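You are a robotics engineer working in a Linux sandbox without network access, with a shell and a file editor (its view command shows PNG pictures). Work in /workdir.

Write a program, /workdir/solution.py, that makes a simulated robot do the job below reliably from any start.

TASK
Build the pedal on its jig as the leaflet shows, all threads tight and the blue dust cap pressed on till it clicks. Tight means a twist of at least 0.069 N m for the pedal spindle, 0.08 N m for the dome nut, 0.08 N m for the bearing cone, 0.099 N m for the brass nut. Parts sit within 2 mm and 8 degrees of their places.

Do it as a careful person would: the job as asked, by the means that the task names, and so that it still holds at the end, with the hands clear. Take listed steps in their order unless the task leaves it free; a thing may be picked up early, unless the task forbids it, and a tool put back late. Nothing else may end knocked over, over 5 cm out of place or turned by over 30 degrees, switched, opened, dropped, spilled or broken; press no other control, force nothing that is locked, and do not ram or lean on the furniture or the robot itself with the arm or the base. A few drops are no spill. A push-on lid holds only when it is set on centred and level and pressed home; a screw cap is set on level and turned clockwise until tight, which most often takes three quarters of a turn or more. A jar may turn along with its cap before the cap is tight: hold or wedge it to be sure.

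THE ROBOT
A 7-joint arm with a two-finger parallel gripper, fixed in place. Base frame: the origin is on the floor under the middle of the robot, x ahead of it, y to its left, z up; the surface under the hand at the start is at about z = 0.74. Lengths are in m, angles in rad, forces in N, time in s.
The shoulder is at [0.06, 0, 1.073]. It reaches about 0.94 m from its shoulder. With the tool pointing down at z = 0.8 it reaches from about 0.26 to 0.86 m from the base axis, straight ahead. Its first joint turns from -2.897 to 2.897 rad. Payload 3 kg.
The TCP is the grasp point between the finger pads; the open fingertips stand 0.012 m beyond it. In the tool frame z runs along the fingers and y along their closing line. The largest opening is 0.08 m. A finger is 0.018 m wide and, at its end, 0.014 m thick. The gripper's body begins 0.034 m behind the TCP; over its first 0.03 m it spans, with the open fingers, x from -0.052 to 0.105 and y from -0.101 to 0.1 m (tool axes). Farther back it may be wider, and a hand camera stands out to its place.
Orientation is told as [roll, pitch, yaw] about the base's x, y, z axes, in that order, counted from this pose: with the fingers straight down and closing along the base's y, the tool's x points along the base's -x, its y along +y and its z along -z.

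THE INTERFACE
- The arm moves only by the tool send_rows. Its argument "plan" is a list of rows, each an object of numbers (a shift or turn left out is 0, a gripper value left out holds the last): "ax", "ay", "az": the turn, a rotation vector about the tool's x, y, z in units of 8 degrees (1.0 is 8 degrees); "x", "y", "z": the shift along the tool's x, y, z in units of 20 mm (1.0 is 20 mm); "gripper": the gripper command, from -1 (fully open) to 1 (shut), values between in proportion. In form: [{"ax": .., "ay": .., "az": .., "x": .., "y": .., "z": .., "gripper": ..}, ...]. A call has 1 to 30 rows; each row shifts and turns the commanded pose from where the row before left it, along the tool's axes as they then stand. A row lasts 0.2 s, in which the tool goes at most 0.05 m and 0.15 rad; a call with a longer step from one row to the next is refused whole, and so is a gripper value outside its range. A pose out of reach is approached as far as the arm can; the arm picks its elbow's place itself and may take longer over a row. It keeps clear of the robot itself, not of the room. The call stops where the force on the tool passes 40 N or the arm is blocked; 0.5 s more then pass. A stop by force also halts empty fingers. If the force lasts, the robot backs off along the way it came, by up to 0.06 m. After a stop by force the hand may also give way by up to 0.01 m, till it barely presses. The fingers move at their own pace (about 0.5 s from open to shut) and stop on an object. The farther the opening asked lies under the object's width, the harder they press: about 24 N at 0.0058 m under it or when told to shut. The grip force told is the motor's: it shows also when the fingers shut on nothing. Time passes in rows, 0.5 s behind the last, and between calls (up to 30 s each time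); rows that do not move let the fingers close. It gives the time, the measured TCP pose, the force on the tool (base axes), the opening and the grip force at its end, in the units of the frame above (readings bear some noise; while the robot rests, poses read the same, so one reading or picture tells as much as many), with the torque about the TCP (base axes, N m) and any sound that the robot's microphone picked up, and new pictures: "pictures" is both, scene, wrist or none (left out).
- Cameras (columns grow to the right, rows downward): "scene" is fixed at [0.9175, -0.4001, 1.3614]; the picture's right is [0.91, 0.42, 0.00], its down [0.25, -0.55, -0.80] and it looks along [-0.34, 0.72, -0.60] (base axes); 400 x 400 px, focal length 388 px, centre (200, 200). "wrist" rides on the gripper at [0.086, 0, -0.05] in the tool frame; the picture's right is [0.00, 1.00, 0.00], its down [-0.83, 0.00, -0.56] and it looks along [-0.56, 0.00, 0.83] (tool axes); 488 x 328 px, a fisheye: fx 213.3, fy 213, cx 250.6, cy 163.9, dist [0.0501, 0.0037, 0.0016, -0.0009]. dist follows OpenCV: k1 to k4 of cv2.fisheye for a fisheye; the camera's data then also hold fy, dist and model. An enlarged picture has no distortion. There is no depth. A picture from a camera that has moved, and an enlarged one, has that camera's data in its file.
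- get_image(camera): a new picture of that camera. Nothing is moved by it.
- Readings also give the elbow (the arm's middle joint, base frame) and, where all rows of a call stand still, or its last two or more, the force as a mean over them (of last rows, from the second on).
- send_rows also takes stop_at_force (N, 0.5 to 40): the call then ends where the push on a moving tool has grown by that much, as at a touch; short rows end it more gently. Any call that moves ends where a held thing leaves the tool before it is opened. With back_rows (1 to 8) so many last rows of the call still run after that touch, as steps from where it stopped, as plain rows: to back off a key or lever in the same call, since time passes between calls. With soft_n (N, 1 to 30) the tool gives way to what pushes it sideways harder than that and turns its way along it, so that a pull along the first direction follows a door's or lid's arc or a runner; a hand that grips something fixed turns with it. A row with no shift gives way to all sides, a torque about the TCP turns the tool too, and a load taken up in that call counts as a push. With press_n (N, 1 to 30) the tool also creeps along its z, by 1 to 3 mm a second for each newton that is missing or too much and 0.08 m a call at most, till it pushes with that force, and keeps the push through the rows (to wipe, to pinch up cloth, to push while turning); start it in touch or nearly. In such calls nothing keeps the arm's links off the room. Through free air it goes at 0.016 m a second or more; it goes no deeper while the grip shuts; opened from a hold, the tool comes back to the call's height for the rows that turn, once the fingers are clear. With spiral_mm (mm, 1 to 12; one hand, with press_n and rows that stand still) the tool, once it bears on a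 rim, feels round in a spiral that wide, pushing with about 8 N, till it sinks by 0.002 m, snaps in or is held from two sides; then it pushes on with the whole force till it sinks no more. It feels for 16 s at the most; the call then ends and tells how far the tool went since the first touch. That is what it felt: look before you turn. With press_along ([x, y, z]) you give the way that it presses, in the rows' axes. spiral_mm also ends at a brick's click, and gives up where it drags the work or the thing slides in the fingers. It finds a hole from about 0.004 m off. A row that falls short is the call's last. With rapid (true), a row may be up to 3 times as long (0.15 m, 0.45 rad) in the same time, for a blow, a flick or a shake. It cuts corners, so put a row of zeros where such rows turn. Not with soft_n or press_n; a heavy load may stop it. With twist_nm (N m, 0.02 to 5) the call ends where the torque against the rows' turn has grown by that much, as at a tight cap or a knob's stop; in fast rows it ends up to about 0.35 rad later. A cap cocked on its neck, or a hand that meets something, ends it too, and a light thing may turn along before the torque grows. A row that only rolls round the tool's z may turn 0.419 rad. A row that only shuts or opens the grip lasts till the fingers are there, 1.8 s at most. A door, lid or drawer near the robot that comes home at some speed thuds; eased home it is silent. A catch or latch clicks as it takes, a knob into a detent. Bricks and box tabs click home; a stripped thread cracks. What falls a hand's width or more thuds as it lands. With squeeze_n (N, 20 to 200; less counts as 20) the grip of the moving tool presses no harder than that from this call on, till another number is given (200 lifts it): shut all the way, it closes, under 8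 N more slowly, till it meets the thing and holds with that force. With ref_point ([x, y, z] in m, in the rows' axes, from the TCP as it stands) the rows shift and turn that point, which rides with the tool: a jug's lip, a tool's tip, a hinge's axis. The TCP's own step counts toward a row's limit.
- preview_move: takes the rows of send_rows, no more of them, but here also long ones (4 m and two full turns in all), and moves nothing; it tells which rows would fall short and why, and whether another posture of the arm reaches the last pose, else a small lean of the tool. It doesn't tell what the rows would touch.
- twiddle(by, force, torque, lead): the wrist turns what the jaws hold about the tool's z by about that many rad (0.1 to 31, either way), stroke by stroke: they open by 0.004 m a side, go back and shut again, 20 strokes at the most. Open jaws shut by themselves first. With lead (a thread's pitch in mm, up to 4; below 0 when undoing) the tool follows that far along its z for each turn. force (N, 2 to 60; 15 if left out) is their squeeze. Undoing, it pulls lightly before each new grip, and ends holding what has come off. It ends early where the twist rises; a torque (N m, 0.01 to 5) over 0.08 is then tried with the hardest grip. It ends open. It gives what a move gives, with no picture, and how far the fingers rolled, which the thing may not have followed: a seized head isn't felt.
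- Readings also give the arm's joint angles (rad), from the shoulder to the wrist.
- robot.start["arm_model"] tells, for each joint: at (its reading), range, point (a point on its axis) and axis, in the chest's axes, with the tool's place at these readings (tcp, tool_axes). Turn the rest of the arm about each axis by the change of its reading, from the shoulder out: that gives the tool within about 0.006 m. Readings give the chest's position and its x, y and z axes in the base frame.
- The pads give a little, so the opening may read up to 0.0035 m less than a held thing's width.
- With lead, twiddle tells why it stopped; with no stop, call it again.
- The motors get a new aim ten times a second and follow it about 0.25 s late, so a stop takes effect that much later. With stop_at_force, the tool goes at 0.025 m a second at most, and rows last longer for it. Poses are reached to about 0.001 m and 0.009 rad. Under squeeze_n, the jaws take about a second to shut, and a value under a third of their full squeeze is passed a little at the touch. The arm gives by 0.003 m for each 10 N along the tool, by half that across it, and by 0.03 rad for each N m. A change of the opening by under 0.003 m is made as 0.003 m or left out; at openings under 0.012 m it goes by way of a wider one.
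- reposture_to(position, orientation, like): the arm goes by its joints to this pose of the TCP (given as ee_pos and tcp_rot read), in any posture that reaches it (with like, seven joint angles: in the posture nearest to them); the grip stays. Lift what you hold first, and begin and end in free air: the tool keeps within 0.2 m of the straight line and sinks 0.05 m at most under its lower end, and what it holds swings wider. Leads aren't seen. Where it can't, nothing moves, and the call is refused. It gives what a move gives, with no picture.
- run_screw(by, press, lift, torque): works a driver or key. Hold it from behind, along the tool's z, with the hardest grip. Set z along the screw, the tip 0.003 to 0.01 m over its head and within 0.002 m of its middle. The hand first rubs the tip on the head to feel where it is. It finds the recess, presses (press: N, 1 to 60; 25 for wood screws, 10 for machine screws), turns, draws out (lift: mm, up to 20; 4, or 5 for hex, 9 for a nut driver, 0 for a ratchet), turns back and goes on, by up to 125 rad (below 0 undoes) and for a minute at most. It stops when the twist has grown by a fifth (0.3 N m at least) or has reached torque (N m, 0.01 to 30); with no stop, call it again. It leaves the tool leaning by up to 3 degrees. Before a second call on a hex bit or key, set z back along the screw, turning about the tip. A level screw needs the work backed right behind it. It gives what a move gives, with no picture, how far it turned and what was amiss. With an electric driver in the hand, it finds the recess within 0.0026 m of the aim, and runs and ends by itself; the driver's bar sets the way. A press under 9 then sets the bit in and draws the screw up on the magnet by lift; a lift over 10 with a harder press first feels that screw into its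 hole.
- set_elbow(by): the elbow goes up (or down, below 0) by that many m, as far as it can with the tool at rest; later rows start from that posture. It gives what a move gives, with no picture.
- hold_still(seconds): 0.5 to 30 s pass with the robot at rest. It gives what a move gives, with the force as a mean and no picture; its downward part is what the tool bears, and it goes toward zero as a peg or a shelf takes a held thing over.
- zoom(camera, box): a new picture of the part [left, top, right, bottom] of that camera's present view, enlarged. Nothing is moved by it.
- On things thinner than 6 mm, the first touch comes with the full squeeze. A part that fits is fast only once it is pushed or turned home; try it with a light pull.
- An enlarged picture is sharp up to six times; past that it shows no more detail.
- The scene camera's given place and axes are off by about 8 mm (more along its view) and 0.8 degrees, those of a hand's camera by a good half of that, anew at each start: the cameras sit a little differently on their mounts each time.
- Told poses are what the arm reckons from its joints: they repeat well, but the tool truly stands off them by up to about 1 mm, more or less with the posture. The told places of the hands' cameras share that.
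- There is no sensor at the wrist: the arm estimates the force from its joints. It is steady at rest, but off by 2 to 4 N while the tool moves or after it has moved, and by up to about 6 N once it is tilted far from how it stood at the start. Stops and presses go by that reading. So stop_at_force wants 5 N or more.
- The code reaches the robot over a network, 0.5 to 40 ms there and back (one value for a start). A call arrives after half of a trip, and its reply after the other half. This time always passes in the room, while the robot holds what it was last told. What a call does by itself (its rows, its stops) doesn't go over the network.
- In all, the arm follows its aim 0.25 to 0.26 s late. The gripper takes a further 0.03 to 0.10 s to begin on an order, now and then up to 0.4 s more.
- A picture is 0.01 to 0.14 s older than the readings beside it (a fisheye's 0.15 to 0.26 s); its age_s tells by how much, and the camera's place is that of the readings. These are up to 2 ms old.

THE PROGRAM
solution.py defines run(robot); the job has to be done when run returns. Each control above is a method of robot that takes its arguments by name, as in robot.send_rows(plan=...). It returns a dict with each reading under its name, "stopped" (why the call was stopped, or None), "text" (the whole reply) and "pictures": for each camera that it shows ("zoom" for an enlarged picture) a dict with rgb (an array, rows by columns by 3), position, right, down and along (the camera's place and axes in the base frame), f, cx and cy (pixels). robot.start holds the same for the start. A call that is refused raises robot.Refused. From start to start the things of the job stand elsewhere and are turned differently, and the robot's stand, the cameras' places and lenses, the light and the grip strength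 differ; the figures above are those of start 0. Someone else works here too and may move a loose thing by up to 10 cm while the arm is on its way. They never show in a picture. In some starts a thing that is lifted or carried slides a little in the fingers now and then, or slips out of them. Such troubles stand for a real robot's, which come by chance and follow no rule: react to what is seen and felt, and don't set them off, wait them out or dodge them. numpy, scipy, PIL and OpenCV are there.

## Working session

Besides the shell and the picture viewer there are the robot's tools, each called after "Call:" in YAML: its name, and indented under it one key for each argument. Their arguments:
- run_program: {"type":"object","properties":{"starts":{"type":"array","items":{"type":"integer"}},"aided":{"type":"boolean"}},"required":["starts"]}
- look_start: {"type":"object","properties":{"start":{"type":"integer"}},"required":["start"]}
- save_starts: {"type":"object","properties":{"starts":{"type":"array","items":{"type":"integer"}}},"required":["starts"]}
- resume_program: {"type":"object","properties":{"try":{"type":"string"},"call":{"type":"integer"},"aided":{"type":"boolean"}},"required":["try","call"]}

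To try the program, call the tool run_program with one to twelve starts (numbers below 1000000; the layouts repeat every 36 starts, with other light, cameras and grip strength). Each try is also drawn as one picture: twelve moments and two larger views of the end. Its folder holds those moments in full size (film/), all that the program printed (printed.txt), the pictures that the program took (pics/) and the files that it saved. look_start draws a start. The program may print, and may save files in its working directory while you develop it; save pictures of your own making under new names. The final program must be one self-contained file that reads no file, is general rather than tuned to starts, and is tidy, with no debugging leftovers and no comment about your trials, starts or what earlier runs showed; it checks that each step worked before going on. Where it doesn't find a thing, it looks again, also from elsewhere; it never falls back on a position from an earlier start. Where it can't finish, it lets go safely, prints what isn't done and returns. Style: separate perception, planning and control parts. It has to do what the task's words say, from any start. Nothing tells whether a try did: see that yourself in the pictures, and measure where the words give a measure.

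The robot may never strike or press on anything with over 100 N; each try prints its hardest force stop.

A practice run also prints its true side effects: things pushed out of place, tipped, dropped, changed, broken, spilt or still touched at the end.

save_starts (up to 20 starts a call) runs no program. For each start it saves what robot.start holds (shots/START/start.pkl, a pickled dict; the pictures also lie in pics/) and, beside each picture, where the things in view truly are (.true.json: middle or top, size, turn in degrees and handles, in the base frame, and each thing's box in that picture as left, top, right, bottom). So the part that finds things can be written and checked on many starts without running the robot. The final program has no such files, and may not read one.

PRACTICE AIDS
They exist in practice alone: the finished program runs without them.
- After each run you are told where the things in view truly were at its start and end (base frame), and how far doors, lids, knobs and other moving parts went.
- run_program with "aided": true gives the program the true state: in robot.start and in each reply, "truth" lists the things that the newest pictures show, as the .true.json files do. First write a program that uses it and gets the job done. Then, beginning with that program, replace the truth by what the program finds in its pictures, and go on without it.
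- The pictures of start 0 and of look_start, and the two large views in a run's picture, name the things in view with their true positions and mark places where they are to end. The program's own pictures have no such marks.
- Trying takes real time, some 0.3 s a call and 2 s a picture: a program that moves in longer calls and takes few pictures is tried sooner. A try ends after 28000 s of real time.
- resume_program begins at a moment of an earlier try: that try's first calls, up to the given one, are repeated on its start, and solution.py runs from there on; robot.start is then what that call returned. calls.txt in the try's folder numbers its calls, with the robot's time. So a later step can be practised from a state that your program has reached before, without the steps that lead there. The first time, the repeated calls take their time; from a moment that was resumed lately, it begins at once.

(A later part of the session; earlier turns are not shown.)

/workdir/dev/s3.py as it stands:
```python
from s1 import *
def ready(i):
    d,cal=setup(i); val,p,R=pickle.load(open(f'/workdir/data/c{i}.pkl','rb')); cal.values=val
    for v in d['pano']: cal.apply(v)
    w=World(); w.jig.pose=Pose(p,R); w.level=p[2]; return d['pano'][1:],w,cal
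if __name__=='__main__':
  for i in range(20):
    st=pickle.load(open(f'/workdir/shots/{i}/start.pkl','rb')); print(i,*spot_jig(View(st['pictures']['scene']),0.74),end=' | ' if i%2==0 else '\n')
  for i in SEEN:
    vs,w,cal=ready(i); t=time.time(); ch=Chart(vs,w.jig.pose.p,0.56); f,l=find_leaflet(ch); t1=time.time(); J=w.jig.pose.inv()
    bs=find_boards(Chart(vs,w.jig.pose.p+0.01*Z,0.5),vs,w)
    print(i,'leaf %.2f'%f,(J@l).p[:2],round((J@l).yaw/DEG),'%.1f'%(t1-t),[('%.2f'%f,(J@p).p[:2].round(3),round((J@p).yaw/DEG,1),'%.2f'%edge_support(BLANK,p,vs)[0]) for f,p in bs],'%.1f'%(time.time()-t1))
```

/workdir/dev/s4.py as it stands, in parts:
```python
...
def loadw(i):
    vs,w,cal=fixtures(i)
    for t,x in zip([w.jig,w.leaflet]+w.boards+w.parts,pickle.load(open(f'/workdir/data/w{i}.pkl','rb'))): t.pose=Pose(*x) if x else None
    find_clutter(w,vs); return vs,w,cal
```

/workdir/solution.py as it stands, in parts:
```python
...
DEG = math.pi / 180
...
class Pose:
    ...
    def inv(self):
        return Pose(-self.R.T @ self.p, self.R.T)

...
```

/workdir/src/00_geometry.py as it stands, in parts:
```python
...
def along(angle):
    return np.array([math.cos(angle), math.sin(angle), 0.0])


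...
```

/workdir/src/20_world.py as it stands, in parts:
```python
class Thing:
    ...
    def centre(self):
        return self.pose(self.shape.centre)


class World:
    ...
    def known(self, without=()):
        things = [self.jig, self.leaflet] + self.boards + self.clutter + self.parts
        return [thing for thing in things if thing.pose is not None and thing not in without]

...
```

```bash
cd /workdir; cat src/40_kin.py src/42_space.py src/44_grasp.py
```

```text
# ----------------------------------------------------------------------------------------------
# Planning
# ----------------------------------------------------------------------------------------------

DOWN = np.diag([-1.0, 1.0, -1.0])


def tool_axes(yaw, lean=0.0):
    """The tool's axes with the camera facing `yaw` and the fingers leaning that way by `lean`."""
    return rot(yaw * Z) @ rot(-lean * Y) @ DOWN


def facing(tool):
    """The heading in which the hand's camera looks."""
    return heading(np.cross(tool.R[:, 1], Z))


class Kinematics:
    def __init__(self, start):
        model = start['arm_model']
        chest = Pose(start['chest position'], np.array(start['chest axes'], float).T)
        self.zero = np.array(model['at'], float)
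        self.limits = np.array(model['range'], float)
        self.points = chest(np.array(model['point'], float))
        self.directions = unit(np.array(model['axis'], float)) @ chest.R.T
        self.tool = chest @ Pose(model['tcp'], Rotation.from_matrix(np.array(model['tool_axes']).T).as_matrix())
        self.shoulder = self.points[0]

    def chain(self, joints):
        """Point and direction of each joint's axis, and the tool's pose."""
        R, p = np.eye(3), np.zeros(3)
        points, axes = np.empty((7, 3)), np.empty((7, 3))
        for i, angle in enumerate(joints - self.zero):
            points[i], axes[i] = R @ self.points[i] + p, R @ self.directions[i]
            R = R @ rot(self.directions[i] * angle)
            p = points[i] - R @ self.points[i]
        return points, axes, Pose(p, R) @ self.tool

    def axes(self, joints):
        return self.chain(joints)[:2]

    def solve(self, target, seed, tidy=0.0, rounds=40):
        """Joint angles near the seed that reach the target, or None. `tidy` pulls the elbow upright."""
        q = np.array(seed, float)
        low, high = self.limits[:, 0] + 0.06, self.limits[:, 1] - 0.06
        low[3] = max(low[3], 0.56)
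        for i in range(rounds):
            points, axes, tool = self.chain(q)
            error = np.r_[target.p - tool.p, 0.3 * cv2.Rodrigues(target.R @ tool.R.T)[0].ravel()]
            pull = np.zeros(7)
            pull[2] = -tidy * q[2] if i < 10 else 0
            if error @ error < 1e-8 and abs(pull[2]) < 0.01:
                return q
            J = np.vstack([np.cross(axes, tool.p - points).T, 0.3 * axes.T])
            for _ in range(3):
                inverse = J.T @ np.linalg.inv(J @ J.T + 1e-4 * np.eye(6))
                step = inverse @ (error - J @ pull) + pull
                stuck = ((q <= low) & (step < 0)) | ((q >= high) & (step > 0))
                if not stuck.any():
                    break
                J[:, stuck], pull[stuck] = 0, 0
            q = np.clip(q + step * min(1, 0.5 / max(np.abs(step).max(), 1e-9)), low, high)
        return None

    def within_reach(self, target):
        """A quick test that is a little too generous."""
        flange = target.p - 0.207 * target.R[:, 2] - self.shoulder
        axial = flange @ target.R[:, 2]
        return math.hypot(axial, math.sqrt(max(flange @ flange - axial ** 2, 0)) - 0.088) < 0.7185

    def posture(self, target):
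        """An elbow-up posture for the target, or None."""
        if not self.within_reach(target):
            return None
        wrist = target.p - 0.207 * target.R[:, 2] - self.shoulder
        bearing, span = heading(wrist), np.clip(np.hypot(*wrist[:2]), 0.35, 0.8)
        lift, bend = np.interp(span, [0.4, 0.6, 0.8], [0.1, 0.55, 1.2]), np.interp(span, [0.4, 0.6, 0.8], [2.5, 1.9, 0.7])
        roll = wrap(bearing - facing(target) + 0.785) - 0.785
        for swing in (0.0, 0.8, -0.8):
            seed = np.clip([bearing - swing, lift, swing, bend, 0, math.pi - lift - bend, roll], *self.limits.T)
            q = self.solve(target, seed, 0.5 if swing == 0 else 0.0)
            if q is not None:
                return q
        return None

    def follow(self, joints, poses):
        """The postures in which the arm passes through the poses, or None if it cannot."""
        postures = []
        for pose in poses:
            q = self.solve(pose, joints, rounds=12)
            if q is None or np.abs(q - joints).max() > 0.7:
                return None
            postures.append(q)
            joints = q
        return postures



class Space:
    """The bench as an obstacle to the hand, the arm and what the hand holds."""

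    def __init__(self, world, kinematics, bodies):
        self.world, self.kinematics = world, kinematics
        self.bodies = bodies
        self.ceiling = world.level + 0.45
        cloud = np.vstack([np.zeros((0, 3))] + [pose(shape.skin) for shape, pose in bodies])
        self.cloud = cloud[np.argsort(cloud[:, 2])]
        self.heights = self.cloud[:, 2].copy()

    def touches(self, shape, pose, margin, floor_margin=None):
        corners = pose(shape.hull)
        low, high = corners.min(0) - margin, corners.max(0) + margin
        if low[2] < self.world.level + 0.015:
            if (corners[:, 2] - self.world.floor(corners)).min() < (margin if floor_margin is None else floor_margin):
                return True
        near = self.cloud[slice(*np.searchsorted(self.heights, [low[2], high[2]]))]
        near = near[(near[:, 0] > low[0]) & (near[:, 0] < high[0])]
        near = (near[(near[:, 1] > low[1]) & (near[:, 1] < high[1])] - pose.p) @ pose.R
        near = near[((near > shape.low - margin) & (near < shape.high + margin)).all(1)]
        return len(near) > 0 and shape.distance(near).min() < margin

    def hand_fits(self, tool, opening, margin=MM):
        """Whether the fingers keep the margin, and the rest of the hand a little more."""
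        floor_margin = margin if margin > 4 * MM else min(0.55 * margin, 0.9 * MM)
        return not (any(self.touches(FINGERS[side], tool @ Pose(side * opening / 2 * Y), margin, floor_margin)
                        for side in FINGERS) or self.touches(HAND, tool, margin + 1.5 * MM))

    def arm_fits(self, joints):
        points, _, tool = self.kinematics.chain(joints)
        elbow, wrist, flange = points[3], points[5], tool([0, 0, -0.207])
        for a, b, radius in ((elbow, wrist, 0.085), (wrist, flange, 0.07)):
            lowest = min(a[2], b[2]) - radius
            near = self.cloud[np.searchsorted(self.heights, lowest):] - a
            share = np.clip(near @ (b - a) / ((b - a) @ (b - a)), 0, 1)
            if lowest < self.world.level or (np.linalg.norm(near - np.outer(share, b - a), axis=1) < radius).any():
                return False
        return True

    def posture(self, tool):
        """A posture that reaches the pose with the arm clear of everything, or None."""
        joints = self.kinematics.posture(tool)
        return joints if joints is not None and self.arm_fits(joints) else None

    def passable(self, tool, opening, load, margin):
        """`load` is the shape and the hold of what the hand carries, or None."""
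        return self.hand_fits(tool, opening, margin) and not (load and self.touches(load[0], tool @ load[1], 0.7 * margin))

    def route(self, start, joints, goal, goal_joints, opening, load):
        """Poses that lead up, across and down to the goal, crossing as low as is safe."""
        turn, change = wrap(facing(goal) - facing(start)), goal_joints - joints
        turn += 2 * math.pi * round((change[0] + change[2] - change[6] - turn) / (2 * math.pi))
        unturned = Pose(goal.p, rot(-turn * Z) @ goal.R)
        distance, angle = start.gap(unturned)
        sweep = np.linalg.norm((goal.p - start.p)[:2]) + 0.12 * (abs(turn) + angle)
        margin = np.clip(0.3 * sweep, MM, 12 * MM)

        def crossing(height, shares):
            rise = np.maximum(height - np.array([start.p[2], goal.p[2]]), 0)
            return [start.toward(unturned, s).turned(s * turn * Z).shifted(rise @ [1 - s, s] * Z) for s in shares]

        for height in np.arange(min(start.p[2], goal.p[2]), max(goal.p[2], start.p[2], self.ceiling) + 0.01, 0.01):
            if all(self.passable(tool, opening, load, margin) for tool in crossing(height, steps(sweep, 0.015))):
                break
        across = crossing(height, steps(max(distance / 0.036, (abs(turn) + angle) / 0.135), 1))
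        up = between(start, across[0], 0.03, 1) + across[:1] if height > start.p[2] else []
        down = across[-1:] + between(across[-1], goal, 0.03, 1) if height > goal.p[2] else []
        return up + across[1:] + down

    def swing(self, start, joints, goal, opening, load):
        """Two poses above start and goal, between which the joints can turn freely, and the end posture."""
        found = None
        for height in np.arange(max(start.p[2], goal.p[2]), max(goal.p[2], start.p[2], self.ceiling) + 0.02, 0.02):
            first, last = (pose.shifted((height - pose.p[2]) * Z) for pose in (start, goal))
            rising, end = self.kinematics.follow(joints, between(start, first, 0.04, 1)), self.posture(last)
            if rising is None or end is None:
                continue
            found = first, last, end
            change = end - rising[-1]
            tools = (self.kinematics.chain(rising[-1] + s * change)[2] for s in steps(np.abs(change).max(), 0.06))
            if all(self.passable(tool.shifted(-0.02 * Z), opening, load, 0.025) for tool in tools):
                return found
        return found if found and found[0].p[2] > self.ceiling - 0.05 else None



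@dataclass(eq=False)
class Grip:
    """One way in which the jaws can hold a kind of part."""

    hold: Pose          # the part in the tool's frame
    contact: np.ndarray     # the point of the part that lies between the pads
    width: float
    coaxial: bool       # whether the tool can screw the part on
    cost: float


@dataclass
class Stop:
    """A place where the jaws open or shut, reached by a straight way down."""

    tool: Pose
    rise: float         # length of the way down
    opening: float
    joints: np.ndarray
    cost: float


@dataclass
class Plan:
    pose: Pose          # the part's pose as the grip takes it
    grip: Grip
    pick: Stop
    place: Stop
    direct: bool        # whether the part goes onto the pedal, or else onto the table

    @property
    def cost(self):
        return self.grip.cost + self.pick.cost + self.place.cost


# Points of the pad (tool's x and z, mm) that can take the contact, and what each costs.
PADS = ((0, 4, 0), (0, 8, 0.3), (4, 7.5, 0.9), (-4, 7.5, 0.9), (0, 10.5, 3), (5, 10.3, 4), (-5, 10.3, 4))
# Gap between each open finger and the part, margin to other things, and what each costs.
ROOMS = ((1.8 * MM, 0.8 * MM, 2.5), (3 * MM, 1.6 * MM, 0.9), (5 * MM, 3.5 * MM, 0))
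DETOUR = 12     # the cost of setting a part down on the way
HOVER = 9       # mm over its mate at which a part is lined up


@functools.cache
def grips(kind):
    found = []
    for i, (line, width, points) in enumerate(kind.pinches):
        down = X if line[2] else -Z
        base = np.column_stack([np.cross(line, down), line, down])
        for j, point in enumerate(np.array(points) * MM):
            sides = (0, 180) if point[:2].any() else (0,)
            for lean, side in itertools.product(range(-180, 180, 5), sides):
                R = base @ rot(lean * DEG * Y) @ rot(side * DEG * Z)
                for x, z, cost in PADS:
                    hold = Pose(point - R @ [x * MM, 0, z * MM], R).inv()
                    found.append(Grip(hold, point, width * MM, i == lean == x == 0, 1.5 * i + 0.5 * j + cost))
    return found


def lean_of(tool):
    return math.acos(np.clip(-tool.R[2, 2], -1, 1))


def wrist_cost(joints):
    """Prefers postures with the last joint near the middle of its range and the arm not at full stretch."""
    return 0.08 * (joints[6] + 0.785) ** 2 + 0.15 * joints[2] ** 2 + 3 * max(0, 0.85 - joints[3])


class Planner:
    """Finds grips that suit both the place where a part lies and the place where it is to go."""

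    def __init__(self, world, kinematics):
        self.world, self.kinematics = world, kinematics
        self.failures = []      # tool poses at which a grasp went wrong

    def space(self, without=()):
        return Space(self.world, self.kinematics, self.world.bodies(without))

    def plan(self, part, step, ignoring=()):
        """The best way to get a part to its step or, without a step or a direct way, to a better spot."""
        space = self.space([part, *ignoring])
        alone = Space(self.world, self.kinematics, [(part.shape, part.pose)])
        spots = self.spots(part, space)
        picks = functools.cache(lambda pose, grip: self.pick(space, alone, pose, grip))
        candidates = self.candidates(part)
        best = self.cheapest(candidates, picks, lambda grip: self.install(space, part, grip, step), True) if step else None
        if best is None or best.cost > DETOUR:
            other = self.cheapest(candidates, picks, lambda grip: self.set_down(space, part, grip, spots), False)
            if best is None or other and other.cost + DETOUR < best.cost:
                best = other
        return best

    def cheapest(self, candidates, picks, place, direct):
        place, best, patience = functools.cache(place), None, 30
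        bounds = [cost + (self.lean_cost(grip) if direct else self.landing(grip, kind)[0])
                  for cost, _, grip, kind in candidates]
        for i in np.argsort(bounds):
            _, pose, grip, _ = candidates[i]
            if bounds[i] > (best.cost if best else 60) or patience == 0:
                break
            if picks(pose, grip) and place(grip):
                plan = Plan(pose, grip, picks(pose, grip), place(grip), direct)
                best = plan if best is None or plan.cost < best.cost else best
                patience -= 1
        return best

    def candidates(self, part):
        """Grips of the part where it lies that keep the hand above the table, with their least costs."""
        kind, pose = part.kind, part.pose
        if not kind.period:
            toward = pose.R[2] if 10 * DEG < pose.tilt < 170 * DEG else self.world.jig.pose.R[:, 0] @ pose.R
            pose = pose @ Pose(R=rot(heading(toward) * Z))
        options = grips(kind)
        tools = [grip.hold.inv() for grip in options]
        Rs, ps = np.array([tool.R for tool in tools]), np.array([tool.p for tool in tools])
        outline = np.vstack([HAND.hull, FINGERS[1].hull, FINGERS[-1].hull])
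        found = []
        for twin in kind.twins:
            seen_as = pose @ twin
            ups = seen_as.R[2] @ Rs
            lean, slant = np.arccos(np.clip(-ups[:, 2], -1, 1)), np.arcsin(np.clip(np.abs(ups[:, 1]), 0, 1))
            low = (ups @ outline.T).min(1) + seen_as(ps)[:, 2]
            for i in np.flatnonzero((lean < 66 * DEG) & (slant < 32 * DEG) & (low > self.world.level + 0.4 * MM)):
                found.append((options[i].cost + self.pick_cost(lean[i], slant[i]), seen_as, options[i], kind))
        return found

    @staticmethod
    def pick_cost(lean, slant):
        return (lean / (30 * DEG)) ** 2 + lean / (60 * DEG) + (slant / (15 * DEG)) ** 2

    @staticmethod
    def lean_cost(grip):
        lean = lean_of(grip.hold)
        return (lean / (30 * DEG)) ** 2 + lean / (60 * DEG) if lean < 96 * DEG else math.inf

    @staticmethod
    def room(space, tools, width):
        """The widest opening with which the hand fits at all the poses, and its cost; or None."""
        found = None
        for gap, margin, cost in ROOMS:
            opening = min(max(width + 2 * gap, 0.0125), 0.08)
            if not all(space.hand_fits(tool, opening, margin) for tool in tools):
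                break
            found = opening, cost
        return found

    @staticmethod
    def shade(space, tool, points):
        """The share of the points that other things hide from the hand's camera."""
        return np.mean(hidden_from((tool @ CAMERA_MOUNT).p, points, space.bodies))

    def stop(self, space, tool, rise, width, cost, turned=()):
        """The stop at a tool pose, if the hand and the arm can get down to it."""
        above = [tool.shifted(height * MM * Z) for height in (0, 7, 15, 30, 50, 80, 120)]
        room = self.kinematics.within_reach(tool) and self.room(space, above + list(turned), width)
        if not room:
            return None
        top = tool.shifted(rise * Z)
        joints = space.posture(top)
        postures = joints is not None and self.kinematics.follow(joints, between(top, tool, 0.05, 1) + list(turned))
        if not postures or not space.arm_fits(postures[-1]):
            return None
        return Stop(tool, rise, room[0], joints, cost + room[1] + wrist_cost(joints))

    def pick(self, space, alone, pose, grip):
        tool, (shape, _) = pose @ grip.hold.inv(), alone.bodies[0]
        if not (self.kinematics.within_reach(tool) and space.hand_fits(tool, grip.width + 3.6 * MM, 0.8 * MM)
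                and alone.hand_fits(tool, grip.width + 1.4 * MM, 0.4 * MM)):
            return None
        rise = max(pose(shape.hull)[:, 2].max() - tool.p[2] + 0.022, 0.02)
        cost = self.pick_cost(lean_of(tool), math.asin(abs(tool.R[2, 1])))
        cost += sum(4 for failed in self.failures if np.dot(tool.gap(failed), (50, 3)) < 1)
        stop = self.stop(space, tool, rise, grip.width, cost)
        if stop is None or not all(alone.hand_fits(tool.shifted(s * rise * Z), stop.opening) for s in (0.25, 0.5, 0.75)):
            return None
        stop.cost += 3 * self.shade(space, tool.shifted(rise * Z), pose(shape.core[:12]))
        return stop

    def install(self, space, part, grip, step):
        """The best stop at which the hand can let a part go onto the pedal."""
        world, thread = self.world, step.thread
        if thread and grip.coaxial:
            return self.screw_stop(space, step, grip.hold.p[2] + (thread.bites + 0.5) * MM, grip.width)
        if thread and step.entry - thread.bites < 4:
            return None
        lowest = thread.bites if thread else step.seat
        heights = lowest + (step.release - lowest) * steps(step.release - lowest, 2.5)
        crowd = Space(world, self.kinematics, [(p.shape, p.pose) for p in world.loose() if (p.shape, p.pose) in space.bodies])
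        found = []
        for turn in part.kind.turns[::1 if part.kind.period else 2]:
            seats = [world.seat(step, height) @ turn for height in heights]
            tools = [seat @ grip.hold.inv() for seat in seats]
            if any(crowd.touches(part.shape, seat, 3 * MM) for seat in seats[::3]):
                return None
            for gap, margin, _ in ROOMS[:0:-1] + ROOMS[:1]:
                fitting = list(itertools.takewhile(
                    lambda tool: space.hand_fits(tool, grip.width + 2 * gap, margin), tools[::-1]))
                if fitting:
                    drop = heights[-len(fitting)] - lowest
                    rise = (step.entry + HOVER - lowest - drop) * MM
                    cost = self.lean_cost(grip) + 0.5 * math.log1p(drop / 5) + 3 * bool(thread)
                    found.append((cost + abs(tools[0].R[:, 1] @ world.jig.pose.R[:, 0]) * 0.2, fitting[-1], rise, seats[0]))
        best = None
        for cost, tool, rise, seat in sorted(found, key=lambda option: option[0]):
            stop = (best is None or cost < best.cost) and self.stop(space, tool, rise, grip.width, cost)
            if stop:
                stop.cost += self.shade(space, tool, seat(part.shape.core[:12]))
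                best = stop if best is None or stop.cost < best.cost else best
        return best

    def screw_stop(self, space, step, height, width):
        """The stop from which the strokes on a thread begin, with the TCP that high above the bench."""
        found = []
        for middle in (0, math.pi):
            tool = Pose(self.world.seat(step, height / MM).p, tool_axes(self.world.jig.pose.yaw + middle + SWEEP / 2))
            turned = [tool.turned(-share * SWEEP * Z) for share in (0.33, 0.67, 1)]
            found.append(self.stop(space, tool, (step.entry + HOVER - step.thread.bites) * MM, width, 0, turned))
        return min(filter(None, found), key=lambda stop: stop.cost, default=None)

    @staticmethod
    @functools.cache
    def landing(grip, kind):
        """The cost, the hand's lean and the TCP's height for setting a part down as upright as can be."""
        size = kind.shape.high - kind.shape.low
        leans = np.arange(-55, 56, 5) * DEG
        ups = np.stack([-np.sin(leans), 0 * leans, -np.cos(leans)], 1)
        heights = -(ups @ grip.hold(kind.shape.hull).T).min(1)
        clear = heights + np.minimum((ups @ HAND.hull.T).min(1) - 3 * MM, (ups @ FINGERS[1].hull.T).min(1) - 0.7 * MM) > 0
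        best = math.inf, 0, 0
        for lean, up, height in zip(leans[clear], ups[clear] @ grip.hold.R, heights[clear]):
            rest = kind.nearest_rest(up)
            topple, on_end = math.acos(min(1, rest @ up)) / DEG, abs(rest[2]) > 0.9
            if topple < (6 if on_end and size[2] > 0.035 else 24) and not (on_end and size.min() < 0.22 * size[2]):
                tilt = 1 - (abs(rest[2]) if kind.reversible else rest[2])
                best = min(best, (14 * tilt + 0.15 * topple + (lean / (30 * DEG)) ** 2, lean, height))
        return best

    def spots(self, part, space):
        """Bare places on the table within easy reach, roomiest first."""
        world, points = self.world, self.world.jig.pose(0.02 * lattice(19, 15, 0))
        edge = np.array([cv2.pointPolygonTest(np.float32(world.table[:, :2]), point[:2], True) for point in points])
        gap = cKDTree(space.cloud[:, :2]).query(points[:, :2])[0] - part.shape.radius / 2
        tall = cKDTree(space.cloud[space.heights > world.level + 0.04, :2]).query(points[:, :2])[0]
        reach = np.linalg.norm((points - self.kinematics.shoulder)[:, :2], axis=1)
        from_jig = np.linalg.norm(points - world.jig.pose.p, axis=1)
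        merit = np.minimum(gap, 0.05) + 0.5 * np.minimum(tall, 0.11) + 0.4 * np.minimum(edge, 0.09) - 0.03 * from_jig \
            - 0.4 * np.maximum(np.abs(reach - 0.57) - 0.1, 0)
        merit[(edge < 0.045) | (gap < 0.02) | (from_jig < 0.1) | (reach > 0.76)] = -np.inf
        found = []
        while len(found) < 6 and merit.max() > -np.inf:
            found.append(points[merit.argmax()])
            merit[np.linalg.norm(points - found[-1], axis=1) < 0.045] = -np.inf
        return found

    def set_down(self, space, part, grip, spots):
        """The best stop at which the hand can leave a part on the table."""
        cost, lean, height = self.landing(grip, part.kind)
        if cost == math.inf:
            return None
        for rank, spot in enumerate(spots):
            found = []
            for yaw in heading(spot - self.kinematics.shoulder) + np.arange(-180, 180, 30) * DEG:
                tool = Pose(spot + (height + 0.3 * MM) * Z, tool_axes(yaw, lean))
                tool = tool.shifted((spot - (tool @ grip.hold)(part.shape.centre)) * [1, 1, 0])
                found.append(self.stop(space, tool, 0.02, grip.width, cost + 0.3 * rank))
            if any(found):
                return min(filter(None, found), key=lambda stop: stop.cost)
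        return None

    def viewpoint(self, space, points, joints, other_eye=None):
        """A tool pose and posture for a clear, near look at the points, from another side than `other_eye`."""
        centre, top = points.mean(0), points[:, 2].max()
        options = []
        for yaw, (back, lean), height in itertools.product(
                np.arange(0, 360, 20) * DEG, ((0.01, 0), (0.06, 0), (0.06, 20), (0, -15)), (0.035, 0.07, 0.11, 0.16, 0.22)):
            tool = Pose([*(centre - back * along(yaw))[:2], top + height], tool_axes(yaw, lean * DEG))
            sight = (tool @ CAMERA_MOUNT).p - centre
            cost = 14 * np.linalg.norm(sight) + abs(lean) / 40 + 3 * max(0, 0.6 - unit(sight)[2])
            if other_eye is not None:
                apart = math.acos(np.clip(unit(sight) @ unit(other_eye - centre), -1, 1))
                cost += 5 * max(0, 0.75 - apart) + 0.3 * apart
            options.append((cost, tool))
        best = math.inf, None
        for cost, tool in sorted(options, key=lambda option: option[0]):
            if cost < best[0] and self.kinematics.within_reach(tool) and space.hand_fits(tool, 0.08, 10 * MM):
                cost += 5 * self.shade(space, tool, points)
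                posture = space.posture(tool) if cost < best[0] else None
                if posture is not None:
                    cost += 0.15 * abs(posture - joints).max() + 3 * max(0, 0.85 - posture[3])
                    best = min(best, (cost, (tool, posture)), key=lambda option: option[0])
        return best[1]
```

```bash
cd /workdir; cat src/60_arm.py; cat dev/a1.py; cat dev/x.py dev/lib.py dev/mk.sh dev/l.sh dev/p1.py dev/s4.py
```

```text
# ----------------------------------------------------------------------------------------------
# Control
# ----------------------------------------------------------------------------------------------

class Trouble(Exception):
    """A step did not go as planned."""


class Arm:
    """Moves the tool to poses of the calibrated frame and keeps the latest readings."""

    def __init__(self, robot):
        self.robot = robot
        self.kinematics = Kinematics(robot.start)
        self.calibration = Calibration(self.kinematics)
        self.sounds = []
        self._read(robot.start)
        self._aim = self._told

    def _read(self, reply):
        self.reply = reply
        self.joints = np.array(reply['joint angles'], float)
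        self.opening = reply['opening']
        self.force = np.array(reply.get('mean force', reply['contact_force']), float)
        self._told = Pose(reply['ee_pos'], Rotation.from_euler('xyz', reply['tcp_rot']).as_matrix() @ DOWN)
        self._error = self.calibration.arm(self.joints)
        self.pose = self._error @ self._told
        self._settled = False
        return reply

    def sighted(self, tool):
        """Takes the tool's pose from the camera's, which is read more finely."""
        self.pose = tool

    @property
    def aim(self):
        return self._error @ self._aim

    def settle(self):
        if not self._settled:
            self.wait(0.5)

    def wait(self, seconds):
        self._read(self.robot.hold_still(seconds=seconds))
        self._settled = True

    def _rows(self, poses):
        rows, last = [], self._aim
        for pose in poses:
            pose = self._error.inv() @ pose
            step = last.inv() @ pose
            values = np.r_[step.p / 0.02, rotvec(step.R) / (8 * DEG)]
            rows.append({k: float(v) for k, v in zip(('x', 'y', 'z', 'ax', 'ay', 'az'), values)})
            last = pose
        return rows, last

    def run(self, poses, opening=None, **options):
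        """Passes through the poses; gives the reason if the robot stopped on the way."""
        for i in range(0, len(poses), 30):
            rows, last = self._rows(poses[i:i + 30])
            if opening is not None:
                rows[0]['gripper'] = float(np.clip(1 - opening / 0.04, -1, 1))
            before = self._aim
            reply = self._read(self.robot.send_rows(plan=rows, **options))
            self._aim = last
            stopped = reply['stopped']
            if stopped and "row's line" in stopped:
                way = unit(last.p - before.p)
                self._aim = Pose(last.p + way * ((self._told.p - last.p) @ way), last.R)
            distance, angle = self._aim.gap(self._told)
            if distance > 8 * MM or angle > 4 * DEG or (stopped and "row's line" not in stopped):
                self._aim = self._told
            if stopped:
                return stopped
        return None

    def move(self, target, step=0.035, turn=0.13, **options):
        return self.run(between(self.aim, target, step, turn), **options)

    def shift(self, by, step=0.01, **options):
        return self.move(self.aim.shifted(by), step, **options)

    def grip(self, opening, **options):
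        self.run([self.aim], opening, **options)

    def can_pass(self, poses):
        """Asks the robot whether it can follow these poses from its present posture."""
        poses = poses[len(poses) // 30::1 + len(poses) // 30][:29] + poses[-1:]
        return 'would fall short' not in self.robot.preview_move(plan=self._rows(poses)[0])['text']

    def reposture(self, target, joints):
        told = self.calibration.arm(joints).inv() @ target
        angles = Rotation.from_matrix(told.R @ DOWN).as_euler('xyz')
        reply = self._read(self.robot.reposture_to(position=told.p.tolist(), orientation=angles.tolist(),
                                                   like=[float(q) for q in joints]))
        self._aim = self._told if reply['stopped'] else told
        return reply['stopped']

    def twiddle(self, **options):
        reply = self._read(self.robot.twiddle(**options))
        self._aim = self._told
        return reply


def chroma(rgb):
    log=np.log(cv2.GaussianBlur(rgb.astype(np.float32),(0,0),0.7)+6); return log.mean(2),log[...,0]-log[...,1],log[...,2]-log[...,1]
def rough(view,level):
    xs=np.arange(-1.0,1.0,0.004); grid=np.stack([*np.meshgrid(xs,xs),np.full((len(xs),)*2,level+0.012)],-1)
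    px=view.project(grid); ok=view.inside(px)&((grid-view.pose.p)@view.pose.R[:,2]>0.05)
    L,u,v=[sample(c,px) for c in chroma(view.rgb)]
    teal=((u<-0.12)&(abs(v)<0.3)&(v<-0.6*u+0.05)&ok).astype(np.float32); wood=((u>0.05)&(v<-0.17)&(u-v>0.33)&ok).astype(np.float32)
    f=lambda a,r:cv2.blur(a,(r,r))
    sc=f(teal,21)*((f(wood,61)*61**2-f(wood,35)*35**2)/(61**2-35**2))**2*(np.hypot(grid[...,0],grid[...,1])<0.95)
    return grid[np.unravel_index(sc.argmax(),sc.shape)]-[0,0,0.012]
def run(robot):
    arm=Arm(robot); eye=Eye(robot,arm); kin=arm.kinematics; world=World(); out={'pano':[],'jig':[],'fing':[],'wide':[]}
    c=rough(View(robot.start['pictures']['scene']),0.74)
    no=int(os.getcwd().split('start')[-1]); T=json.load(open(f'/workdir/shots/{no}/pics/000_scene.true.json'))['things']
    yaw={7:180,18:-94}.get(no,-45)*DEG; jig=upright(c,yaw)
    world.leaflet.pose=jig@Pose([0,0.13,0.02]); space=Space(world,kin,world.bodies())
    def go(T):
        q=space.posture(T)
        if q is None or not space.hand_fits(T,0.08,0.01): log('skip',fmt(T)); return False
        path=space.route(arm.aim,arm.joints,T,q,arm.opening,None); ahead=kin.follow(arm.joints,path); t=arm.reply['time']
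        if ahead is None or abs(ahead[-1]-q).max()>0.6:
            a,b,e=space.swing(arm.aim,arm.joints,T,arm.opening,None); arm.move(a); t1=arm.reply['time']; q0=arm.joints
            try: st=arm.reposture(b,e)
            except robot.Refused as x: log('REFUSED',x); return False
            log('swing z %.3f'%a.p[2],st,'dt %.1f'%(arm.reply['time']-t1),e-q0); st=arm.move(T,0.03); ahead=[q]
        else: st=arm.run(path)
        log('go',len(path),st,'pred',abs(arm.joints-ahead[-1]).max().round(2),'dq',abs(arm.joints-q).max().round(2),'err',np.round(arm.pose.gap(T),4),'dt %.1f'%(arm.reply['time']-t)); return True
    def cam(p,yaw,z,lean=0):
        R=tool_axes(yaw,lean); p=p-R@CAMERA_MOUNT.p; p[2]=z; return Pose(p,R)
    def pano(frame,span):
        v=eye.panorama(frame,span); w=eye.wide(); v.real=w.pose; v.joints=w.joints; out['pano'].append(v); out['wide'].append(w); snap(v.rgb,'pano')
    b=heading(c); go(cam(c-0.15*along(b),b,1.07)); pano(upright(c,b-math.pi/2),(0.28,0.28))
    f=yaw+math.pi/2
    for k,(dy,lean,back,z) in enumerate([(0,20,.19,.91),(55,0,.1,.89),(105,0,.1,.88),(0,0,.09,.88),(-55,0,.1,.89),(-105,0,.1,.88)]):
        if go(cam(c-back*along(f+dy*DEG),f+dy*DEG,z,lean*DEG)): out['jig'].append(eye.close(jig(JIG.hull),12*MM))
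        if k<3:
            w=(0.08,0.02,0.05)[k]; arm.grip(w)
            for q in ((1,-1) if w>0.03 else (0,)): out['fing'].append(eye.close(arm.pose([0,q*(w/2+0.006),0]),0.022))
    arm.grip(0.08)
    for x,m in ((0.22,0.12),(-0.02,-0.02),(-0.26,-0.2)):
        if go(cam(jig([x,-0.18,0]),f,1.08)): pano(jig@Pose([m,0.045,0]),(0.76 if abs(x)<.1 else 0.56,0.56))
    for k in out:
        for v in out[k]: v.hand=(); v._tone=None
    pickle.dump({k:[v.__dict__|{a:(b.p,b.R) for a,b in v.__dict__.items() if isinstance(b,Pose)} for v in out[k]] for k in out}|{'rough':c},open('/workdir/data/a%d.pkl'%no,'wb'))
    log('cpu',time.process_time(),'real',time.time()-T0)
"""experiment helpers; exec'd by dev solution.py"""
exec(open('/workdir/dev/lib.py').read())
import os
LOG=open('log.txt','a',buffering=1)
def log(*a): print(*a,file=LOG)
def fmt(p): return '%s yaw %.1f tilt %.1f'%(np.round(p.p*1e3,2),p.yaw/DEG,p.tilt/DEG)
def say(arm,tag=''):
    r=arm.reply; log(tag,'t',r['time'],'(%d)'%(time.time()-T0),np.round(arm.pose.p*1e3,1),'F',r['contact_force'],'T',r['ft_torque'],'open %.1f'%(r['opening']*1e3),r['gripper_force'],'|',' | '.join(l for l in r['text'].split('\n') if l.split(':')[0] not in ('time','ee_pos','tcp_rot','contact_force','ft_torque','opening','gripper_force','joint angles','elbow','chest position','chest axes',"joints allow a turn about the tool's z of",'stops so far')))
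N=[0]; T0=time.time()
def snap(im,tag):
    N[0]+=1; cv2.imwrite('o%03d_%s.png'%(N[0],tag.replace(' ','_')),im[...,::-1])
def scene_zoom(robot,p,half,tag,s=[]):
    if not s: s.append(View(robot.get_image(camera='scene')['pictures']['scene']))
    v=s[0]; u=v.project(np.array(p,float)); h=half*v.scale(p)
    pic=robot.zoom(camera='scene',box=[float(x) for x in (*np.maximum(u-h,0),*np.minimum(u+h,400))])['pictures']['zoom']; snap(pic['rgb'],tag); return pic
import glob as _g, sys as _s, pickle, json, time
_s.path.insert(0,'/workdir/dev')
for _f in sorted(_g.glob('/workdir/src/*.py')):
    exec(compile(open(_f).read(),_f,'exec'),globals())
np.set_printoptions(precision=3,suppress=True,linewidth=200)
from mont import mont
def overlay(view,bodies,col=(0,255,0),scale=1,rgb=None):
    im=(view.rgb if rgb is None else rgb).copy()
    if scale!=1: im=cv2.resize(im,None,fx=scale,fy=scale,interpolation=cv2.INTER_CUBIC)
    for sh,pose in bodies:
        P,T=visible_contour(view,sh,pose)
        uv=view.project(pose(P))*scale
        for u,v in uv: cv2.circle(im,(int(round((u-.5)*16)),int(round((v-.5)*16))),10,col,-1,cv2.LINE_AA,4)
    return im
def show(ims,cols=4,size=488,out='/workdir/m.png'): mont(ims,out=out,cols=cols,size=size)
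#!/bin/bash
# usage: mk.sh experiment.py  -> dev solution.py (snapshot of src + experiment)
cd /workdir
( sed -e 's#^for _f in sorted.*##' -e 's#^    exec(compile.*##' dev/lib.py | head -2; cat src/*.py; sed -e '1,4d' dev/lib.py; sed -e '1,2d' dev/x.py; for f in "$@"; do cat $f; done ) > solution.py
python3 -m py_compile solution.py
#!/bin/bash
# log + montage of the newest run
d=$(ls -d /workdir/runs/* | tail -1); cd $d; sed -e 's/np.float64//g' -e 's/ | mean force[^|]*//' -e 's/\(0\.[0-9][0-9]\)[0-9]\{6,\}/\1/g' -e 's/; the commanded pose.*//' -e 's/T \[[^]]*\] //' log.txt | grep -v "${3:-^\$}" | cut -c1-200; tail -1 calls.txt; python3 /workdir/dev/mont.py ${1:-6} ${2:-320} o*.png
from s4 import *
import sys
def desc(w,p):
    if p is None: return 'NONE'
    g=p.grip; f=lambda t:'f%d l%d'%(wrap(facing(t)-w.jig.pose.yaw)/DEG,np.sign(-t.R[2,0])*lean_of(t)/DEG)
    return '%s c%.1f w%.0f pad%s pick %s o%.0f > %s z%.0f o%.0f'%('D' if p.direct else 'T',p.cost,g.width*1e3,np.round(g.hold(g.contact)[::2]*1e3).astype(int),f(p.pick.tool),p.pick.opening*1e3,f(p.place.tool),w.height(p.place.tool@g.hold),p.place.opening*1e3)
if __name__=='__main__':
 for i in list(map(int,sys.argv[2:])) or SEEN:
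    vs,w,cal=loadw(i); pl=Planner(w,cal.kinematics); print('==',i); T=time.time()
    for p in w.parts:
        s=w.settled(p,p.pose)
        if s.gap(p.pose)[1]<(20 if p.shape.radius<0.02 else 6 if p.name=='cup plate' else 3)*DEG: p.pose=s
    for k,st in enumerate(STEPS):
        part=[p for p in w.loose() if p.name==st.part][0]
        for n in range(4):
            t=time.time(); p=pl.plan(part,st); t=time.time()-t
            if p is None or not p.direct or p.cost>float(sys.argv[1]) or t>2: print('  ',k,st.part,'tilt %d'%(part.pose.tilt/DEG),desc(w,p),'%.1fs'%t)
            if p is None or p.direct: break
            part.pose=w.settled(part,p.place.tool@p.grip.hold)
        part.pose=w.seat(st); w.built.append(part)
    print('   total %.0f s'%(time.time()-T))
from s3 import *
NAME={'red seal ring':'seal','ball cage':'cage','pedal barrel':'barrel','rubber block':'block','amber reflector':'reflector','cone washer':'washer','pedal spindle':'spindle','bearing cone':'cone','blue dust cap':'cap'}
def err(i,part,pose):
    c=pose(part.shape.centre); T=[t for t in truth(i) if NAME.get(t['name'],t['name'])==part.name]
    if not T: return 'none'
    t=min(T,key=lambda t:np.linalg.norm(c-t['centre'])); return '%s tilt %d/%d'%(np.round((c-t['centre'])*1e3).astype(int),pose.tilt/DEG,t['tilt'])
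def fixtures(i):
    vs,w,cal=ready(i); ch=Chart(vs,w.jig.pose.p,0.56); w.table=ch.table(); w.leaflet.pose=find_leaflet(ch,vs); assert find_boards(w,vs); return vs,w,cal
if __name__=='__main__':
  res={}
  for i in SEEN:
    vs,w,cal=fixtures(i); t=time.time(); line=[]
    for k,p in enumerate(w.parts):
        b,at=p.home; G=[b.pose@Pose(at,R) for R in attitudes(p.kind,[Z])]
        s,pose=search(p.kind,vs,G,3*MM,w.bodies([b])); loc=b.pose.inv()@pose
        res.setdefault((k,p.name),[]).append((s,*((loc(p.shape.centre)-p.shape.centre)*1e3),loc.tilt/DEG,wrap(loc.yaw/DEG,p.kind.period or 1)))
    print(i,'%.1f'%(time.time()-t),end='; ')
  print()
  for k,l in res.items():
    l=np.array(l); print(k,np.round(l[:,0],2),np.round(np.median(l[:,1:],0),1),np.round(l[:,1:].std(0),1))
def loadw(i):
    vs,w,cal=fixtures(i)
    for t,x in zip([w.jig,w.leaflet]+w.boards+w.parts,pickle.load(open(f'/workdir/data/w{i}.pkl','rb'))): t.pose=Pose(*x) if x else None
    find_clutter(w,vs); return vs,w,cal
```

```bash
cd /workdir/dev; export OMP_NUM_THREADS=1 OPENBLAS_NUM_THREADS=1; (timeout 560 python3 p1.py 6 0 3 4 5 6 7 > /tmp/pa.txt 2>&1 &) ; timeout 560 python3 p1.py 6 8 9 10 11 13 > /tmp/pb.txt 2>&1; sleep 20; cat /tmp/pa.txt /tmp/pb.txt
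```

```text
== 0
   3 rod plate tilt 0 T c0.1 w66 pad[0 4] pick f56 l0 o76 > f95 l0 z0 o76 12.1s
   3 rod plate tilt 0 T c0.0 w66 pad[0 4] pick f95 l0 o76 > f95 l0 z0 o76 10.4s
   3 rod plate tilt 0 T c0.0 w66 pad[0 4] pick f95 l0 o76 > f95 l0 z0 o76 9.9s
   3 rod plate tilt 0 T c0.0 w66 pad[0 4] pick f95 l0 o76 > f95 l0 z0 o76 9.6s
   5 block tilt 0 NONE 2.8s
   10 dome nut tilt 0 T c1.7 w11 pad[0 8] pick f39 l4 o17 > f95 l4 z0 o21 1.8s
   11 dome nut tilt 0 D c7.1 w11 pad[ 0 10] pick f-47 l0 o15 > f54 l0 z146 o17 1.9s
   16 cap tilt 0 D c1.4 w31 pad[0 4] pick f-180 l10 o41 > f-180 l10 z139 o41 3.5s
   total 62 s
== 3
   16 cap tilt 0 NONE 5.4s
   total 16 s
== 4
   10 dome nut tilt 0 NONE 1.6s
   11 dome nut tilt 0 NONE 0.4s
   16 cap tilt 0 D c1.6 w31 pad[0 4] pick f-45 l5 o41 > f-180 l4 z139 o41 6.7s
   total 19 s
== 5
   3 rod plate tilt 100 NONE 1.4s
   6 block tilt 90 T c7.1 w29 pad[0 4] pick f-74 l-45 o39 > f110 l45 z0 o39 5.6s
   10 dome nut tilt 0 NONE 0.3s
   16 cap tilt 90 D c9.0 w31 pad[-4  8] pick f-176 l-42 o41 > f-180 l50 z140 o41 3.4s
   total 21 s
== 6
   10 dome nut tilt 0 NONE 0.0s
   11 dome nut tilt 0 T c4.1 w11 pad[ 0 11] pick f-160 l-14 o21 > f164 l-14 z0 o21 1.2s
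   16 cap tilt 179 T c22.1 w31 pad[0 4] pick f-90 l-45 o41 > f104 l29 z21 o41 3.8s
   16 cap tilt 90 D c8.5 w31 pad[0 4] pick f-75 l20 o41 > f-180 l-70 z140 o41 6.7s
   total 24 s
== 7
   10 dome nut tilt 180 NONE 0.6s
   total 12 s
== 8
   3 rod plate tilt 100 T c20.3 w66 pad[4 8] pick f70 l25 o72 > f68 l25 z18 o76 1.8s
   3 rod plate tilt 100 T c17.0 w66 pad[0 8] pick f68 l0 o76 > f68 l0 z18 o76 5.7s
   3 rod plate tilt 100 T c17.0 w66 pad[0 8] pick f68 l0 o76 > f68 l0 z18 o76 5.5s
   3 rod plate tilt 100 T c17.0 w66 pad[0 8] pick f68 l0 o76 > f68 l0 z18 o76 5.5s
   11 dome nut tilt 0 NONE 1.0s
   15 brass nut tilt 0 T c2.9 w13 pad[0 8] pick f-149 l-9 o23 > f122 l-4 z1 o23 7.4s
   16 cap tilt 179 T c20.3 w31 pad[0 8] pick f75 l25 o41 > f-177 l-55 z20 o41 3.2s
   16 cap tilt 90 D c7.0 w31 pad[0 4] pick f2 l-45 o41 > f149 l45 z140 o41 5.3s
   total 46 s
== 9
   6 block tilt 90 T c16.2 w29 pad[0 8] pick f86 l6 o39 > f105 l0 z12 o39 6.1s
   6 block tilt 90 D c14.0 w29 pad[ 5 10] pick f-74 l-45 o39 > f90 l45 z108 o35 4.4s
   11 dome nut tilt 0 T c4.7 w11 pad[ 0 11] pick f-100 l19 o21 > f115 l19 z0 o21 1.4s
   total 23 s
== 10
   3 rod plate tilt 93 T c12.4 w66 pad[-5 10] pick f-135 l-38 o69 > f139 l54 z0 o76 7.3s
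   total 21 s
== 11
   10 dome nut tilt 0 T c5.2 w11 pad[ 0 11] pick f104 l20 o17 > f100 l19 z0 o21 1.2s
   16 cap tilt 22 D c2.3 w31 pad[0 4] pick f-161 l6 o41 > f-180 l25 z140 o41 6.4s
   total 21 s
== 13
   5 block tilt 90 T c18.3 w29 pad[0 8] pick f171 l20 o39 > f112 l19 z12 o39 2.5s
   5 block tilt 90 T c15.5 w29 pad[0 4] pick f112 l0 o39 > f142 l0 z12 o39 5.2s
   5 block tilt 90 T c12.8 w29 pad[ 0 10] pick f-37 l30 o35 > f172 l-54 z1 o39 7.4s
   16 cap tilt 0 D c10.9 w31 pad[-5 10] pick f-90 l25 o35 > f-180 l25 z140 o41 7.2s
   total 34 s
```

```bash
cd /workdir/dev; cat > m1.py <<'E'
from s4 import *
import sys
def chart(w,kin,i,S=1.0):
    W,H=int(800*S),int(560*S); im=np.full((H,W,3),255,np.uint8); inv=w.jig.pose.inv()
    px=lambda P:np.int32((inv(P)[:,:2]*[1,-1]*1000*S+[W/2,H/2+20]))
    cv2.polylines(im,[px(w.table)],True,(150,100,50))
    for r in (0.7,0.8):
        cv2.polylines(im,[px(np.array([kin.shoulder+r*along(a) for a in np.linspace(0,6.3,200)]))],False,(200,200,200))
    for t in w.known():
        col={'jig':(0,150,150),'board':(200,170,100),'leaflet':(150,150,150),'clutter':(220,200,0)}.get(t.name,(0,0,0))
        for c in t.shape.corners: cv2.polylines(im,[cv2.convexHull(px(t.pose(c)))],True,col)
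        if t in w.parts and (t.home[0].pose.inv()(t.pose.p)-t.home[1])@(t.home[0].pose.inv()(t.pose.p)-t.home[1])>1e-4:
            cv2.putText(im,'%s %d'%(t.name,t.pose.tilt/DEG),tuple(px(t.centre[None])[0]+[8,-8]),0,0.45,(200,0,0))
    cv2.putText(im,str(i),(5,25),0,0.9,(0,0,255),2)
    return im
if __name__=='__main__':
    ims=[]
    for i in map(int,sys.argv[1:]):
        vs,w,cal=loadw(i); ims.append(chart(w,cal.kinematics,i))
    while len(ims)%2: ims.append(ims[0]*0)
    cv2.imwrite('/workdir/m.png',np.vstack([np.hstack(ims[k:k+2]) for k in range(0,len(ims),2)])[...,::-1])
E
python3 m1.py 0 3 4 5 6 7
```

```text
(no output)
```

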